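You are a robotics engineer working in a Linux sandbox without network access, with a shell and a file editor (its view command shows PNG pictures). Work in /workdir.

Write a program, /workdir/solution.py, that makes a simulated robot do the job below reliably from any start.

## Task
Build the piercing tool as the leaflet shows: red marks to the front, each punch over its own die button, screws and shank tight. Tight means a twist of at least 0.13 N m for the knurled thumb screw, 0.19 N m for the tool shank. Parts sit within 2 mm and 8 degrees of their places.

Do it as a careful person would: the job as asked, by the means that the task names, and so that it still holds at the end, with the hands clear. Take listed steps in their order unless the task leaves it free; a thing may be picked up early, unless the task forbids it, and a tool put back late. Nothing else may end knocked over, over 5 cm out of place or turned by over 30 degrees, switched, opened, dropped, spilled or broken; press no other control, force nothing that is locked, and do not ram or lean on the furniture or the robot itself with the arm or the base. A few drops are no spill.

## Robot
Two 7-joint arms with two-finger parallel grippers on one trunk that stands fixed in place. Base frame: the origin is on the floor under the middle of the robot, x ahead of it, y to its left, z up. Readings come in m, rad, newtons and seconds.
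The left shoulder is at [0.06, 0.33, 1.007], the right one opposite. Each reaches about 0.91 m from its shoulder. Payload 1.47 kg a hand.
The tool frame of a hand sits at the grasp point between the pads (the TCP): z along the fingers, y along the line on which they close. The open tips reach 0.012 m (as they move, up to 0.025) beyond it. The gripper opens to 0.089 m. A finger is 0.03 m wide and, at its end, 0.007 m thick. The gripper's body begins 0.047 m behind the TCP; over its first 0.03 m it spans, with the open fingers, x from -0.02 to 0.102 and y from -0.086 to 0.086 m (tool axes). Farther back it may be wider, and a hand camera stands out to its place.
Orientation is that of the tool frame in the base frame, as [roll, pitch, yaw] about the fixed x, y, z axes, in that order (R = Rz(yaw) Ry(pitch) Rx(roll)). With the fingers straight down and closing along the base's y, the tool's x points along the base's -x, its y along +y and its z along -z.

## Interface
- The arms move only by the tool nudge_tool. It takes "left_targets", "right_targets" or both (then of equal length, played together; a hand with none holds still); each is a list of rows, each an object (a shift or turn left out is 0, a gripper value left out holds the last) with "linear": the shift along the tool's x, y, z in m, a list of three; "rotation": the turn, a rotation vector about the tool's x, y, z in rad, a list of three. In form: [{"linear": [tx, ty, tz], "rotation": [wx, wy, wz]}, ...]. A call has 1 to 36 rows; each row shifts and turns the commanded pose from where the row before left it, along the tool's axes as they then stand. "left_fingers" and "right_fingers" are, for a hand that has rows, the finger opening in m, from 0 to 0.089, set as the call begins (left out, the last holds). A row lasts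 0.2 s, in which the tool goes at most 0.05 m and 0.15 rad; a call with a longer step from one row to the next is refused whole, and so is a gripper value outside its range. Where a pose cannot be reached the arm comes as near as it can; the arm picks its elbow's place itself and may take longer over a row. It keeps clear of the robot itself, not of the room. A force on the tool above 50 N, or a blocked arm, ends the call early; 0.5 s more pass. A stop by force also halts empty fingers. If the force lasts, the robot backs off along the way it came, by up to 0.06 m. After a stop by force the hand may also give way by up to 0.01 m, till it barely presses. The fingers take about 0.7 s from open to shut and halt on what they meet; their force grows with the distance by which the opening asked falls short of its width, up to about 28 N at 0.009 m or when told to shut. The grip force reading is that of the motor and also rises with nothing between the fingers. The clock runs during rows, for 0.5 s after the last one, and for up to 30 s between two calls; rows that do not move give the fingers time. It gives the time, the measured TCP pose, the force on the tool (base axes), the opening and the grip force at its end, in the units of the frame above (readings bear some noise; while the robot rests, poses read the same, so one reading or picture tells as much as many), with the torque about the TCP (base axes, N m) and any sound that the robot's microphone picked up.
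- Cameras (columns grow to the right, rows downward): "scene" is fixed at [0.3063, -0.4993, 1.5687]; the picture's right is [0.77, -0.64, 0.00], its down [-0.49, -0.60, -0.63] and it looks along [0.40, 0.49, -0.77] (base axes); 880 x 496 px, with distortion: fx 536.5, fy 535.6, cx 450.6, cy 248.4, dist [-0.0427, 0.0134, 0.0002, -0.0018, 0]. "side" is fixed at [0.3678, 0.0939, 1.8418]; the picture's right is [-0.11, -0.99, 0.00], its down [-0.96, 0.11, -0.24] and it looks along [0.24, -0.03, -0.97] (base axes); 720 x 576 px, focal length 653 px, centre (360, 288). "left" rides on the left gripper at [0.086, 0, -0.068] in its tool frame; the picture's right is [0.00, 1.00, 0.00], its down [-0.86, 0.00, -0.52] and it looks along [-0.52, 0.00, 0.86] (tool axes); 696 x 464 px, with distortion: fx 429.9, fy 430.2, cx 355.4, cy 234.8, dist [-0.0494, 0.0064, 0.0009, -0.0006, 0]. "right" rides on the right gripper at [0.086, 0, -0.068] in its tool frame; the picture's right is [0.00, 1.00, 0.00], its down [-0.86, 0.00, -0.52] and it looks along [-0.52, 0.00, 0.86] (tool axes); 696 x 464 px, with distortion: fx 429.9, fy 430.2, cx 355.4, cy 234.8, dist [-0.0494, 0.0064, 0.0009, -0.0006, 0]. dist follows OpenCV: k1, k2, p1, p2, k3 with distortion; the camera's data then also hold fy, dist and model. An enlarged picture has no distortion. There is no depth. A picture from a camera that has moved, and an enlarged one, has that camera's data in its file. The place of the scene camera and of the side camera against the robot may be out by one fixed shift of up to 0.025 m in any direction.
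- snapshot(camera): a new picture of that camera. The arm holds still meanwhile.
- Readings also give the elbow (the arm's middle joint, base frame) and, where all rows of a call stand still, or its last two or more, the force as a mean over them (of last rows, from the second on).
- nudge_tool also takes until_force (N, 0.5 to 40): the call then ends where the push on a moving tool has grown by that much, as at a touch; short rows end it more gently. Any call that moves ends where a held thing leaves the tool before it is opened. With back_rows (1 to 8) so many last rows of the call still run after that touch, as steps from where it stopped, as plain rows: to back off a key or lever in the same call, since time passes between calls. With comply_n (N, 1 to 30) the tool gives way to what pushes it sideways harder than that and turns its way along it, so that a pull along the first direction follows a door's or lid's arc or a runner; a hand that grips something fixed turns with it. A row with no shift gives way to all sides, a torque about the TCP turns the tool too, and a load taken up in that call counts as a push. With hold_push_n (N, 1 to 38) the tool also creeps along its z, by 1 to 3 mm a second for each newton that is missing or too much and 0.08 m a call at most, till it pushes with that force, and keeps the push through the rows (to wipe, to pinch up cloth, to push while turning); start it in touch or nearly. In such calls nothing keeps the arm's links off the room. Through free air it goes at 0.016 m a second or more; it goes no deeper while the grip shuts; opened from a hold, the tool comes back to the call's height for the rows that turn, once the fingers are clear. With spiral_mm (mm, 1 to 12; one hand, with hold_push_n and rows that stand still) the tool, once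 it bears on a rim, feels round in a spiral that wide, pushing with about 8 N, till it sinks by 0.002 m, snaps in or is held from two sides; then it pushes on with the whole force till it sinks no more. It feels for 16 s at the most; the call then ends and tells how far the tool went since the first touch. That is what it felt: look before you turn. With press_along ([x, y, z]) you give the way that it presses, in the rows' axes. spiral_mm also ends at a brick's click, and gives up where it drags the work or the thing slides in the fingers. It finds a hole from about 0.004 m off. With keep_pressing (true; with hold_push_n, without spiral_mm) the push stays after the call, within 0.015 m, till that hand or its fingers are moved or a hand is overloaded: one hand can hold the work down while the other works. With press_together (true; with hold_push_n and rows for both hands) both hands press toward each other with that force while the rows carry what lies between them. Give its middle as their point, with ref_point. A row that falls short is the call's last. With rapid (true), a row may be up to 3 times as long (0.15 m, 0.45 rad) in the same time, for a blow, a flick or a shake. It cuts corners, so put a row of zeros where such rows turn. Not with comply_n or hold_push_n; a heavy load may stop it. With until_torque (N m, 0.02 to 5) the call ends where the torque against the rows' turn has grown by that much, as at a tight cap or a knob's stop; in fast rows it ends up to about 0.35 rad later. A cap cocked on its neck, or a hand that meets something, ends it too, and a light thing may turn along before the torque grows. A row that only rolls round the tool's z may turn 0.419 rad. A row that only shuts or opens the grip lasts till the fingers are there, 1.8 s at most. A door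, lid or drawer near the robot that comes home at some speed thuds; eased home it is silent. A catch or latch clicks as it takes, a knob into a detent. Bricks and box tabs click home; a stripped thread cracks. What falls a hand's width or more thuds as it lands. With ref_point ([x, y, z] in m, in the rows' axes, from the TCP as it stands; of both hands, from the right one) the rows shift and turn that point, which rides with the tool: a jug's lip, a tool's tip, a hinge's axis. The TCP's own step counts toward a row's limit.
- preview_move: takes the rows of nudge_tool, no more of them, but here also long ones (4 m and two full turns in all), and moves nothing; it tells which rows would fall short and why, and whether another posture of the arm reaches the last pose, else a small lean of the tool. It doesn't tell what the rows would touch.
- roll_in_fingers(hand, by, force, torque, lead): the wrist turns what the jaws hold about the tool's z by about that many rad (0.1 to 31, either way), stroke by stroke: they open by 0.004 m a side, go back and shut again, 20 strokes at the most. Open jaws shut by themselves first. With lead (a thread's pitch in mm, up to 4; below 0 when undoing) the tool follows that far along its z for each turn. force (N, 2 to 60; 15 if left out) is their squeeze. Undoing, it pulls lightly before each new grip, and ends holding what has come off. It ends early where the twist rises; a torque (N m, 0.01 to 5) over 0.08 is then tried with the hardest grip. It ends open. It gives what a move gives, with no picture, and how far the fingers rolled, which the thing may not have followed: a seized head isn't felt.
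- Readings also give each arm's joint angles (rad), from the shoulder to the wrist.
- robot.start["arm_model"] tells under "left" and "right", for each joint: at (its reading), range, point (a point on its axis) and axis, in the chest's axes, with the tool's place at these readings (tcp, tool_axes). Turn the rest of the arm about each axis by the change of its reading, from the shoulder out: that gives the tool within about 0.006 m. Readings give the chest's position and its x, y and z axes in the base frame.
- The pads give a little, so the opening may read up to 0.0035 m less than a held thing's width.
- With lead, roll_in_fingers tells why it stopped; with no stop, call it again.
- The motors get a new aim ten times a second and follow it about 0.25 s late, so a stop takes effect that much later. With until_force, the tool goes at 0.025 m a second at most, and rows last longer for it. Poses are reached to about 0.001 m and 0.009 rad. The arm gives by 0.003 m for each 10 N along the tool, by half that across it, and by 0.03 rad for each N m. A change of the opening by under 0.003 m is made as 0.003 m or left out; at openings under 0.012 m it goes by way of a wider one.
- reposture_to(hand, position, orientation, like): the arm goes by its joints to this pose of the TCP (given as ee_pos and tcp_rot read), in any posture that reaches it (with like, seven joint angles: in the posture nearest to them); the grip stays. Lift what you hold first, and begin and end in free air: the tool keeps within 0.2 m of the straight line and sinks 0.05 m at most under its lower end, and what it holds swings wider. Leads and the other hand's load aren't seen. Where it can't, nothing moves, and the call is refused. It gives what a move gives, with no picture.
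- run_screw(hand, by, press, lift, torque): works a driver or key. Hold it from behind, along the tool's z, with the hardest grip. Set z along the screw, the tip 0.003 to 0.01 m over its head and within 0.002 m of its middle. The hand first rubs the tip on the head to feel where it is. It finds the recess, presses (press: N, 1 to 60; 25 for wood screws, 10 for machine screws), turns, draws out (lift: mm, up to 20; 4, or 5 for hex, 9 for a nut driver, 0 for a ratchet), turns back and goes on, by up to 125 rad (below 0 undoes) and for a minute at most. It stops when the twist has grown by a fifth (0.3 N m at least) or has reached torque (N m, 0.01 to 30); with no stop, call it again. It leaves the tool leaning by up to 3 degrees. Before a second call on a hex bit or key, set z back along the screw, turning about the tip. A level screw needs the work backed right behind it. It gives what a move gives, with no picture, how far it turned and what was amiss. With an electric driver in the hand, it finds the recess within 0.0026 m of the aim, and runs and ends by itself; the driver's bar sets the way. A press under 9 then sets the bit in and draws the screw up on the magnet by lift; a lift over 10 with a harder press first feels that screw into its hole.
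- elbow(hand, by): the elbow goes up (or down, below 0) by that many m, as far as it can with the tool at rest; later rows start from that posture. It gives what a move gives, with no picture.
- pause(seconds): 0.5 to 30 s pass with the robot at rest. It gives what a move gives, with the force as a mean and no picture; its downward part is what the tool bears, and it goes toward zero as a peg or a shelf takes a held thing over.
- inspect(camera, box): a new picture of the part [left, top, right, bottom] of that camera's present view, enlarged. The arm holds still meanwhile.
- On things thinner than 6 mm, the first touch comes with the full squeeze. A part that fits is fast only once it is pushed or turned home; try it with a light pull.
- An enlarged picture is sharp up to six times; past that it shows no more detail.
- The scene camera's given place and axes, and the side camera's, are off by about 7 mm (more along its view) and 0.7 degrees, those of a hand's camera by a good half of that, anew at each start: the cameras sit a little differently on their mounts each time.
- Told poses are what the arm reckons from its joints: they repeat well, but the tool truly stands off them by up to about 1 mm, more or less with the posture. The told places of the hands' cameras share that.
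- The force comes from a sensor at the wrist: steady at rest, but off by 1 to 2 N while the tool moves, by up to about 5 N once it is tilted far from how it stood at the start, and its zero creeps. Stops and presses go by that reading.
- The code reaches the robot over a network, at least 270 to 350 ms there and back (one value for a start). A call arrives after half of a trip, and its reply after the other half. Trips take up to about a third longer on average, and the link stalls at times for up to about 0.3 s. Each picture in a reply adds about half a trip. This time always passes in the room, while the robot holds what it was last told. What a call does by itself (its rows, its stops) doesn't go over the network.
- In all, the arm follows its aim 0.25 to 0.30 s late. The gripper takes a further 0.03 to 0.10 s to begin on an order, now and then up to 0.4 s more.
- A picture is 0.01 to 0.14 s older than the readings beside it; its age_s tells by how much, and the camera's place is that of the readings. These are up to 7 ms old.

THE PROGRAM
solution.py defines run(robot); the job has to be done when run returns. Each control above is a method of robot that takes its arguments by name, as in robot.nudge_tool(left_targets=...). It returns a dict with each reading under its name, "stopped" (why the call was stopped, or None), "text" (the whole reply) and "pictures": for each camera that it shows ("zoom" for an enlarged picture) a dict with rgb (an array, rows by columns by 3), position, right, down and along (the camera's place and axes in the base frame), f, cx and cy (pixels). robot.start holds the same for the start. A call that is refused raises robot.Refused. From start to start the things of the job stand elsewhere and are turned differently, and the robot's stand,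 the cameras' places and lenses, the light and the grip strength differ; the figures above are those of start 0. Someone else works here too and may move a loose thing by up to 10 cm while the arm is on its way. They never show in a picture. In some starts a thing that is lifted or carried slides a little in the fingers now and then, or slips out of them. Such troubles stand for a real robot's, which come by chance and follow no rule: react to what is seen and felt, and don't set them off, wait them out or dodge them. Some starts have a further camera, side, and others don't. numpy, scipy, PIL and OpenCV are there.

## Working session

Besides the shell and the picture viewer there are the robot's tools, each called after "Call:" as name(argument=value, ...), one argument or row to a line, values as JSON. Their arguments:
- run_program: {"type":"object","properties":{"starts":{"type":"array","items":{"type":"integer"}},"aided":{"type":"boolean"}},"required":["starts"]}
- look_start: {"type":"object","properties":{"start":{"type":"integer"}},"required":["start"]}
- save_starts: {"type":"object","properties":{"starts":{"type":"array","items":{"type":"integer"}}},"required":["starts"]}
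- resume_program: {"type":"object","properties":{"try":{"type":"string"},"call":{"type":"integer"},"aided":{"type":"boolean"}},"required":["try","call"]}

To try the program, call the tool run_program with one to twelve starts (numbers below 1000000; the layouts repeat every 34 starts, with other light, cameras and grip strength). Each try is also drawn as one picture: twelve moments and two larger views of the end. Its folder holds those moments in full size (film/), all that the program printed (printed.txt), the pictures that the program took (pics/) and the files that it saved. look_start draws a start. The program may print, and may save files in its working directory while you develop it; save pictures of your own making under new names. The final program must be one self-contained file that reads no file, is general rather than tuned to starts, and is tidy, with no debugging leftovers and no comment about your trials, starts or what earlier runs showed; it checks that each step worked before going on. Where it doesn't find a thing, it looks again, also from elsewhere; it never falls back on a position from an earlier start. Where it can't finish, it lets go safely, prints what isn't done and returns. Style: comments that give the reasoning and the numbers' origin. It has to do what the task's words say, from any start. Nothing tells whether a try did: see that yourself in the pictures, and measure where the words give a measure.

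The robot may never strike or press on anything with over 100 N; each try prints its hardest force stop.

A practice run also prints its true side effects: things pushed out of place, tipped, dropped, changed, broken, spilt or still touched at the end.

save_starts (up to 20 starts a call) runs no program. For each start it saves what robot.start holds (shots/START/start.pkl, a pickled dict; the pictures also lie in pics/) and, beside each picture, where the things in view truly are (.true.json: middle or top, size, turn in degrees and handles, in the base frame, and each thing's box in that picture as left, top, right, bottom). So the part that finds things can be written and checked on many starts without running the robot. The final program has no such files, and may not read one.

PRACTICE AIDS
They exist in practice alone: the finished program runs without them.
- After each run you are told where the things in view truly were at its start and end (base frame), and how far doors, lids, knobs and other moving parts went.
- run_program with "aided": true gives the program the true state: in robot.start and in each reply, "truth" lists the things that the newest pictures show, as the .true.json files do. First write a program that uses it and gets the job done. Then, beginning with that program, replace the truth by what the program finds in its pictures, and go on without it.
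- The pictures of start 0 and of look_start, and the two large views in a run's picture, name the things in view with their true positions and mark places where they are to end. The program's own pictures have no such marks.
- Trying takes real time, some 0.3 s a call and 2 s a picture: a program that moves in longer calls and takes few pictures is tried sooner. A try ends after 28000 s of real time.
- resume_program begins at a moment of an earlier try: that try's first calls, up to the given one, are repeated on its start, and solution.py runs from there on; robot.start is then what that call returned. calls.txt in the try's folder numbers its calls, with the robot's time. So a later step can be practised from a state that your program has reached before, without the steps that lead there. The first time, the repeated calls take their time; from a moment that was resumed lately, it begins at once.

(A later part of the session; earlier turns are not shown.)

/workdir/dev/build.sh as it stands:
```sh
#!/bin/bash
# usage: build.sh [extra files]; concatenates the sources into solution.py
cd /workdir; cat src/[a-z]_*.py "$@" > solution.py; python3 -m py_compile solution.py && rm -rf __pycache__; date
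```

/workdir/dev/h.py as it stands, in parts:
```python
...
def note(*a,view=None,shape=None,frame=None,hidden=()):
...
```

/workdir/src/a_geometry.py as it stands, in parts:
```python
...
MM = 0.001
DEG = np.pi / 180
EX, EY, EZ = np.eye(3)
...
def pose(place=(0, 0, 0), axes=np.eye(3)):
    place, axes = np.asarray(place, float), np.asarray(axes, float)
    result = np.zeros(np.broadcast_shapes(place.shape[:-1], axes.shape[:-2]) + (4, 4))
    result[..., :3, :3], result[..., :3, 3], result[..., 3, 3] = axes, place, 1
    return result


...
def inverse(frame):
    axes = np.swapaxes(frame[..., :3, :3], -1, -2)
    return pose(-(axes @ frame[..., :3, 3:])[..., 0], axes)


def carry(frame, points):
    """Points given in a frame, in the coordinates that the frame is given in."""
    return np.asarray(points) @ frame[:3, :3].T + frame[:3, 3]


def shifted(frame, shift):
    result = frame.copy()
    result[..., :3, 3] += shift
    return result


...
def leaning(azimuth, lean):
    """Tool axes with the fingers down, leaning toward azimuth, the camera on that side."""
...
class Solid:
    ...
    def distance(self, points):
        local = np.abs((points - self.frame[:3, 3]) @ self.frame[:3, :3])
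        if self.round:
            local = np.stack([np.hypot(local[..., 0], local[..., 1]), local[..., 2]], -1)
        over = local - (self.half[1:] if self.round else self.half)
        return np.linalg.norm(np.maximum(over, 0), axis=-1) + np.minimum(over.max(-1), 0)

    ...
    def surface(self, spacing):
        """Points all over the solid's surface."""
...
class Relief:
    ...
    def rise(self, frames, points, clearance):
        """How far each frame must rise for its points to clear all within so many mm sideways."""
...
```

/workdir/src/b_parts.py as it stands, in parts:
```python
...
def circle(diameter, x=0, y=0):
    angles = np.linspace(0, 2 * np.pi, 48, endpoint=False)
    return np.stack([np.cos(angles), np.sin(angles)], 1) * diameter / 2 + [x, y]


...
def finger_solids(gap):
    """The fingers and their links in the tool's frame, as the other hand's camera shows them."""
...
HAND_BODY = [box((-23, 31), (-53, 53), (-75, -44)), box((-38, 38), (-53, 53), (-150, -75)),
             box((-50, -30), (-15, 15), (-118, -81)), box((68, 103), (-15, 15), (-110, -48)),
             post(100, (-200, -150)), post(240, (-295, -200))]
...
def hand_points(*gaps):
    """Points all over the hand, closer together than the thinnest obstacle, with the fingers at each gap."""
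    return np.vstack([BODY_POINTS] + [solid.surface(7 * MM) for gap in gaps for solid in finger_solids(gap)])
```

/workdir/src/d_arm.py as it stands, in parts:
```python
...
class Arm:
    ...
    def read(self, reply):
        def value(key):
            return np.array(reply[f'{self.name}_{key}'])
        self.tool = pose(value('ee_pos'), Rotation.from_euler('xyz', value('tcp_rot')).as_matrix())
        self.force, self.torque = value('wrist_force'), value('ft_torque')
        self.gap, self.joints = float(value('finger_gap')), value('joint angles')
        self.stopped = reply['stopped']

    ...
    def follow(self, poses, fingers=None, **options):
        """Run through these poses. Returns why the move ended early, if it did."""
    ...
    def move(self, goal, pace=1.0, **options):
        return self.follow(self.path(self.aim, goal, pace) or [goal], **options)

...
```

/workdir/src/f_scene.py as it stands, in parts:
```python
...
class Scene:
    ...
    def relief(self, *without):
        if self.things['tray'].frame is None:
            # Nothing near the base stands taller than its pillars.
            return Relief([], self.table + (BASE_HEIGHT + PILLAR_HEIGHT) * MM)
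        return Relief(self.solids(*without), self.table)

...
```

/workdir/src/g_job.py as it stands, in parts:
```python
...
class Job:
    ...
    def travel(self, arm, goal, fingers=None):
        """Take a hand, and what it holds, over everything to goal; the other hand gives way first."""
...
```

View /workdir/v/t.png

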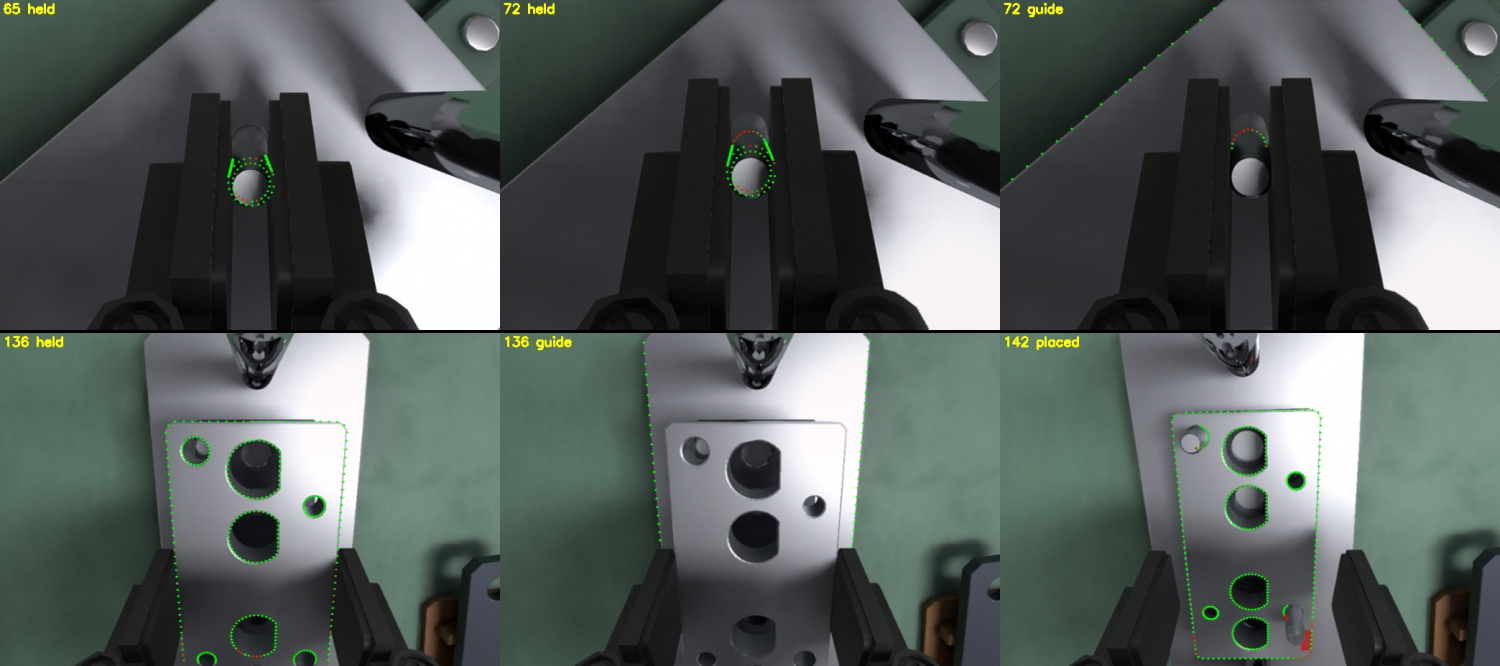

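```bash
cd /workdir && cat > dev/e8.py <<'E'
@guarded
def run(job):
    sc=job.scene; L=job.left; top=carry(sc.base.frame,np.array([-78,0,98])*MM)
    disc=np.vstack([top+np.c_[circle(10.8),np.zeros(48)]*MM,top+np.c_[circle(14),np.zeros(48)-3]*MM,top[None]])
    rel=sc.relief()
    def probe(az,lean,gap,offs):
        for dx,dy in offs:
            ax=leaning(az*DEG,lean*DEG); flat=leaning(az*DEG,0.)
            g=pose(top-flat@np.array([dx,dy,0])*MM,ax)
            pts=hand_points(gap); hi=shifted(g,EZ*(rel.rise(g,pts,12)+0.008))
            fing=np.vstack([s.surface(5*MM) for s in finger_solids(gap)[:4]])
            lo=shifted(g,EZ*(rel.rise(g,fing,3)+0.003))
            if lo[2,3]>hi[2,3]-0.005: note('skip',dx,dy); continue
            job.travel(L,hi,gap); L.follow([hi,hi]); L.move(lo,pace=0.06,until_force=3)
            loc=carry(inverse(L.tool),disc); sol=HAND_BODY+finger_solids(gap); d=[s.distance(loc).min() for s in sol]
            note('az',az,'lean',lean,'gap',gap,(dx,dy),'touch' if L.stopped else 'FREE','top in tool',loc[-1]*1e3,'model gap %.1f'%(min(d)*1e3),np.argmin(d),L.force)
            L.move(hi)
    probe(90,0,0.017,[(-30,0),(-38,0),(-46,0),(-54,0),(-60,0),(-66,0),(-74,0),(-38,35),(-46,35),(-54,35),(-46,55)])
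    probe(0,0,0.017,[(0,38),(0,46),(0,54),(0,62),(0,70),(-20,46),(-20,60),(20,46),(20,60),(35,46)])
    probe(0,0,0.056,[(0,62),(0,72),(0,82)])
    probe(-90,0,0.017,[(32,0),(45,0),(60,0),(80,0),(100,0),(112,0),(80,22),(80,32),(50,35)])
E
dev/build.sh dev/st.py dev/h.py dev/e8.py
```

```text
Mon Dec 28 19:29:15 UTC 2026
```

Call:
resume_program(
  try="runs/018_start2",
  call=33,
  aided=true,
)

```text
start 2: the program ran to its end; ended at 407 s after 135 calls; force stops 0; side effects: none; picture: runs/023_start2/film.png
truly, at the start (base frame, m): packing plate middle [0.606, 0.336, 0.761], turned -74.0 degrees; die plate middle [0.688, 0.36, 0.764], turned -74.0 degrees; stripper plate middle [0.771, 0.385, 0.764], turned -74.0 degrees; punch holder middle [0.861, 0.447, 0.775], turned 118.0 degrees; backing plate middle [0.568, 0.138, 0.762], turned -83.0 degrees; round die button middle [0.614, -0.127, 0.77], turned -102.0 degrees; round punch middle [0.671, -0.139, 0.772], turned -102.0 degrees; square die button middle [0.603, -0.176, 0.77], turned -102.0 degrees; square punch middle [0.661, -0.188, 0.772], turned -102.0 degrees; oblong die button middle [0.593, -0.225, 0.77], turned -102.0 degrees; oblong punch middle [0.651, -0.237, 0.772], turned -102.0 degrees; triangular die button middle [0.583, -0.274, 0.77], turned -102.0 degrees; triangular punch middle [0.641, -0.286, 0.772], turned -102.0 degrees; dowel pin middle [0.725, -0.15, 0.769], turned -102.0 degrees; die spring middle [0.784, -0.163, 0.792], turned -102.0 degrees; dowel pin middle [0.715, -0.199, 0.769], turned -102.0 degrees
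truly, at the end (base frame, m): packing plate middle [0.606, 0.336, 0.761], turned -74.0 degrees; die plate middle [0.688, 0.36, 0.764], turned -74.0 degrees; stripper plate middle [0.771, 0.385, 0.764], turned -74.0 degrees; punch holder middle [0.861, 0.447, 0.775], turned 118.0 degrees; backing plate middle [0.568, 0.138, 0.762], turned -83.0 degrees; round die button middle [0.614, -0.127, 0.77], turned -102.0 degrees; round punch middle [0.671, -0.139, 0.772], turned -102.0 degrees; square die button middle [0.603, -0.176, 0.77], turned -102.0 degrees; square punch middle [0.661, -0.188, 0.772], turned -102.0 degrees; oblong die button middle [0.593, -0.225, 0.77], turned -102.0 degrees; oblong punch middle [0.651, -0.237, 0.772], turned -102.0 degrees; triangular die button middle [0.583, -0.274, 0.77], turned -102.0 degrees; triangular punch middle [0.641, -0.286, 0.772], turned -102.0 degrees; dowel pin middle [0.725, -0.15, 0.769], turned -102.0 degrees; die spring middle [0.784, -0.163, 0.792], turned -102.0 degrees; dowel pin middle [0.715, -0.199, 0.769], turned -102.0 degrees
```

```bash
cd /workdir && cat $(ls -d runs/* | tail -1)/log.txt | cut -c1-200
```

```text
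38 az 90 lean 0 gap 0.017 (-30, 0) FREE top in tool [-30.46  -0.65 -68.94] model gap 0.5 0 [-0.1  0.  -0.4]
42 az 90 lean 0 gap 0.017 (-38, 0) FREE top in tool [-37.98   0.25 -69.48] model gap 5.5 1 [ 0.1 -0.6 -0.3]
46 az 90 lean 0 gap 0.017 (-46, 0) FREE top in tool [-45.82   0.14 -75.81] model gap 2.3 1 [-0.1 -0.4 -0.1]
50 az 90 lean 0 gap 0.017 (-54, 0) FREE top in tool [-54.42   0.53 -75.39] model gap 5.6 2 [ 0.  -0.5 -0.4]
54 az 90 lean 0 gap 0.017 (-60, 0) FREE top in tool [-60.12  -0.41 -76.11] model gap 6.8 2 [-0.5 -0.2 -0.6]
58 az 90 lean 0 gap 0.017 (-66, 0) FREE top in tool [-66.12  -0.69 -91.71] model gap 9.1 2 [ 0.1 -0.2 -0.3]
62 az 90 lean 0 gap 0.017 (-74, 0) FREE top in tool [-73.78   0.43 -91.74] model gap 16.8 2 [-0.4 -0.6 -0.2]
66 az 90 lean 0 gap 0.017 (-38, 35) FREE top in tool [-37.34  34.45 -70.47] model gap 4.5 1 [-0.1 -0.5 -0.4]
70 az 90 lean 0 gap 0.017 (-46, 35) FREE top in tool [-46.13  34.23 -92.03] model gap 1.1 1 [-0.1  0.1  0. ]
74 az 90 lean 0 gap 0.017 (-54, 35) FREE top in tool [-54.08  35.04 -91.37] model gap 9.1 1 [-0.1 -0.3 -0.2]
78 az 90 lean 0 gap 0.017 (-46, 55) FREE top in tool [-46.09  55.06 -92.32] model gap 1.3 1 [-0.2 -0.1  0.1]
82 az 0 lean 0 gap 0.017 (0, 38) touch top in tool [ -0.55  38.21 -22.62] model gap -5.6 17 [-0.3  0.2  0.2]
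86 az 0 lean 0 gap 0.017 (0, 46) touch top in tool [ -0.08  46.07 -28.63] model gap -1.4 17 [-0.3  0.3  0.4]
90 az 0 lean 0 gap 0.017 (0, 54) touch top in tool [ -0.56  54.44 -31.91] model gap -0.9 19 [-0.1  0.3  0.2]
94 az 0 lean 0 gap 0.017 (0, 62) touch top in tool [ -0.7   62.25 -35.18] model gap -1.8 19 [-0.4  0.2  0.4]
98 az 0 lean 0 gap 0.017 (0, 70) FREE top in tool [  0.91  69.86 -90.3 ] model gap 9.9 1 [ 0.  -0.3 -0.5]
102 az 0 lean 0 gap 0.017 (-20, 46) touch top in tool [-20.52  46.5  -47.99] model gap -4.0 0 [-0.2  0.9 -1.4]
106 az 0 lean 0 gap 0.017 (-20, 60) FREE top in tool [-19.22  60.25 -77.99] model gap 0.2 0 [-0.1 -0.2  0. ]
110 az 0 lean 0 gap 0.017 (20, 46) touch top in tool [ 19.67  46.49 -45.74] model gap -1.8 0 [-0.3  0.9  0.9]
114 az 0 lean 0 gap 0.017 (20, 60) FREE top in tool [ 20.    60.45 -76.6 ] model gap 0.5 0 [-0.2  0.3 -0.2]
118 az 0 lean 0 gap 0.017 (35, 46) FREE top in tool [ 34.78  45.96 -91.12] model gap -9.7 1 [-0.1  0.  -0.3]
122 az 0 lean 0 gap 0.056 (0, 62) touch top in tool [ -0.26  62.07 -30.71] model gap -4.9 17 [-0.5  0.1  0.3]
126 az 0 lean 0 gap 0.056 (0, 72) touch top in tool [  0.16  72.78 -40.39] model gap -6.0 19 [-0.8  0.8  0.1]
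130 az 0 lean 0 gap 0.056 (0, 82) touch top in tool [ -0.08  82.74 -59.81] model gap 2.3 19 [-1.3  1.7 -0.2]
135 az -90 lean 0 gap 0.017 (32, 0) touch top in tool [ 32.62   0.6  -43.51] model gap 0.5 0 [-0.4  0.4  0.2]
139 az -90 lean 0 gap 0.017 (45, 0) FREE top in tool [ 44.37   0.09 -76.1 ] model gap 1.0 1 [-0.2 -0.4 -0.3]
143 az -90 lean 0 gap 0.017 (60, 0) FREE top in tool [ 59.87  -0.52 -75.83] model gap 1.1 3 [-0.4 -0.3 -0.2]
147 az -90 lean 0 gap 0.017 (80, 0) touch top in tool [ 79.46   0.5  -69.25] model gap -14.8 3 [-0.6 -0.6  0.7]
151 az -90 lean 0 gap 0.017 (100, 0) touch top in tool [100.95   0.41 -62.  ] model gap -9.1 3 [-0.7  0.1  0.3]
155 az -90 lean 0 gap 0.017 (112, 0) touch top in tool [112.58   0.33 -81.58] model gap 2.6 3 [-0.5  1.3  0. ]
159 az -90 lean 0 gap 0.017 (80, 22) FREE top in tool [ 79.87  21.47 -91.44] model gap -0.5 3 [-0.4  0.1  0. ]
163 az -90 lean 0 gap 0.017 (80, 32) FREE top in tool [ 80.51  32.27 -93.16] model gap 10.3 3 [-0.2 -0.1 -0.4]
167 az -90 lean 0 gap 0.017 (50, 35) FREE top in tool [ 49.66  34.42 -90.81] model gap 4.7 1 [-0.5 -0.1 -0.4]
```

```bash
cd /workdir && python3 - <<'E'
s=open('dev/e8.py').read()
a=s.index("    probe(90,0,0.017")
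s=s[:a]+'''    probe(-90,20,0.017,[(-52,0),(-60,0),(-68,0),(-76,0),(-84,0),(-92,0),(-76,18),(-76,-18),(-68,26),(-60,34),(-50,44),(-40,52)])
    probe(0,0,0.017,[(0,24),(0,30),(12,38),(12,54),(16,54)])
    probe(0,0,0.028,[(0,46),(0,54),(0,62),(0,68)])
'''
open('dev/e8.py','w').write(s)
E
dev/build.sh dev/st.py dev/h.py dev/e8.py
```

```text
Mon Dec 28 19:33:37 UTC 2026
```

Call:
resume_program(
  try="runs/018_start2",
  call=33,
  aided=true,
)

```text
start 2: the program ran to its end; ended at 162 s after 47 calls; force stops 0; side effects: none; picture: runs/024_start2/film.png
truly, at the start (base frame, m): packing plate middle [0.606, 0.336, 0.761], turned -74.0 degrees; die plate middle [0.688, 0.36, 0.764], turned -74.0 degrees; stripper plate middle [0.771, 0.385, 0.764], turned -74.0 degrees; punch holder middle [0.861, 0.447, 0.775], turned 118.0 degrees; backing plate middle [0.568, 0.138, 0.762], turned -83.0 degrees; round die button middle [0.614, -0.127, 0.77], turned -102.0 degrees; round punch middle [0.671, -0.139, 0.772], turned -102.0 degrees; square die button middle [0.603, -0.176, 0.77], turned -102.0 degrees; square punch middle [0.661, -0.188, 0.772], turned -102.0 degrees; oblong die button middle [0.593, -0.225, 0.77], turned -102.0 degrees; oblong punch middle [0.651, -0.237, 0.772], turned -102.0 degrees; triangular die button middle [0.583, -0.274, 0.77], turned -102.0 degrees; triangular punch middle [0.641, -0.286, 0.772], turned -102.0 degrees; dowel pin middle [0.725, -0.15, 0.769], turned -102.0 degrees; die spring middle [0.784, -0.163, 0.792], turned -102.0 degrees; dowel pin middle [0.715, -0.199, 0.769], turned -102.0 degrees
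truly, at the end (base frame, m): packing plate middle [0.606, 0.336, 0.761], turned -74.0 degrees; die plate middle [0.688, 0.36, 0.764], turned -74.0 degrees; stripper plate middle [0.771, 0.385, 0.764], turned -74.0 degrees; punch holder middle [0.861, 0.447, 0.775], turned 118.0 degrees; backing plate middle [0.568, 0.138, 0.762], turned -83.0 degrees; round die button middle [0.614, -0.127, 0.77], turned -102.0 degrees; round punch middle [0.671, -0.139, 0.772], turned -102.0 degrees; square die button middle [0.603, -0.176, 0.77], turned -102.0 degrees; square punch middle [0.661, -0.188, 0.772], turned -102.0 degrees; oblong die button middle [0.593, -0.225, 0.77], turned -102.0 degrees; oblong punch middle [0.651, -0.237, 0.772], turned -102.0 degrees; triangular die button middle [0.583, -0.274, 0.77], turned -102.0 degrees; triangular punch middle [0.641, -0.286, 0.772], turned -102.0 degrees; dowel pin middle [0.725, -0.15, 0.769], turned -102.0 degrees; die spring middle [0.784, -0.163, 0.792], turned -102.0 degrees; dowel pin middle [0.715, -0.199, 0.769], turned -102.0 degrees
tion.py", line 1504, in run
    probe(-90,20,0.017,[(-52,0),(-60,0),(-68,0),(-76,0),(-84,0),(-92,0),(-76,18),(-76,-18),(-68,26),(-60,34),(-50,44),(-40,52)])
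    ~~~~~^^^^^^^^^^^^^^^^^^^^^^^^^^^^^^^^^^^^^^^^^^^^^^^^^^^^^^^^^^^^^^^^^^^^^^^^^^^^^^^^^^^^^^^^^^^^^^^^^^^^^^^^^^^^^^^^^^^^^^^
  File "solution.py", line 1500, in probe
    job.travel(L,hi,gap); L.follow([hi,hi]); L.move(lo,pace=0.06,until_force=3)
    ~~~~~~~~~~^^^^^^^^^^
  File "solution.py", line 1209, in travel
    raise Trouble(f'the {arm.name} hand has no way to get there')
<run_path>.Trouble: the left hand has no way to get there
```

```bash
cd /workdir && cat $(ls -d runs/* | tail -1)/log.txt | cut -c1-200
```

```text
37 az -90 lean 20 gap 0.017 (-52, 0) touch top in tool [-29.9   -0.63 -74.87] model gap -1.7 1 [-1.  -3.3 -0.3]
41 az -90 lean 20 gap 0.017 (-60, 0) touch top in tool [-35.88   1.04 -76.8 ] model gap -1.8 1 [-0.5 -0.5  0.6]
45 az -90 lean 20 gap 0.017 (-68, 0) touch top in tool [-44.13   0.43 -76.93] model gap 1.1 1 [-0.8 -0.7  0.4]
49 az -90 lean 20 gap 0.017 (-76, 0) touch top in tool [-52.93   0.54 -77.64] model gap 4.2 2 [-0.8 -0.7  0. ]
53 az -90 lean 20 gap 0.017 (-84, 0) touch top in tool [-59.94  -0.46 -80.15] model gap 5.6 2 [-0.4 -1.2  0.4]
57 az -90 lean 20 gap 0.017 (-92, 0) FREE top in tool [-64.07  -0.39 -94.09] model gap 8.5 2 [-0.5 -0.9  0. ]
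61 az -90 lean 20 gap 0.017 (-76, 18) touch top in tool [-52.04  17.86 -77.5 ] model gap 4.0 2 [-0.3 -0.6  0.4]
65 az -90 lean 20 gap 0.017 (-76, -18) touch top in tool [-53.19 -17.66 -77.69] model gap 4.2 2 [-1.1 -0.9  0.8]
69 az -90 lean 20 gap 0.017 (-68, 26) FREE top in tool [-41.8   25.84 -85.1 ] model gap -1.8 1 [-1.  -0.7  0.1]
73 az -90 lean 20 gap 0.017 (-60, 34) FREE top in tool [-33.78  34.01 -82.29] model gap -6.4 1 [-0.5 -0.6  0.1]
77 az -90 lean 20 gap 0.017 (-50, 44) touch top in tool [-26.31  43.02 -78.53] model gap -5.3 1 [ 1.8 -2.4  0.4]
78 no route [ 0.24  1.23  0.09  0.56  0.27  1.27 -1.37]
80 Traceback (most recent call last):
  File "solution.py", line 1483, in run
    try: body(job)
         ~~~~^^^^^
  File "solution.py", line 1504, in run
    probe(-90,20,0.017,[(-52,0),(-60,0),(-68,0),(-76,0),(-84,0),(-92,0),(-76,18),(-76,-18),(-68,26),(-60,34),(-50,44),(-40,52)])
    ~~~~~^^^^^^^^^^^^^^^^^^^^^^^^^^^^^^^^^^^^^^^^^^^^^^^^^^^^^^^^^^^^^^^^^^^^^^^^^^^^^^^^^^^^^^^^^^^^^^^^^^^^^^^^^^^^^^^^^^^^^^^
  File "solution.py", line 1500, in probe
    job.travel(L,hi,gap); L.follow([hi,hi]); L.move(lo,pace=0.06,until_force=3)
    ~~~~~~~~~~^^^^^^^^^^
  File "solution.py", line 1209, in travel
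    raise Trouble(f'the {arm.name} hand has no way to get there')
<run_path>.Trouble: the left hand has no way to get there
```

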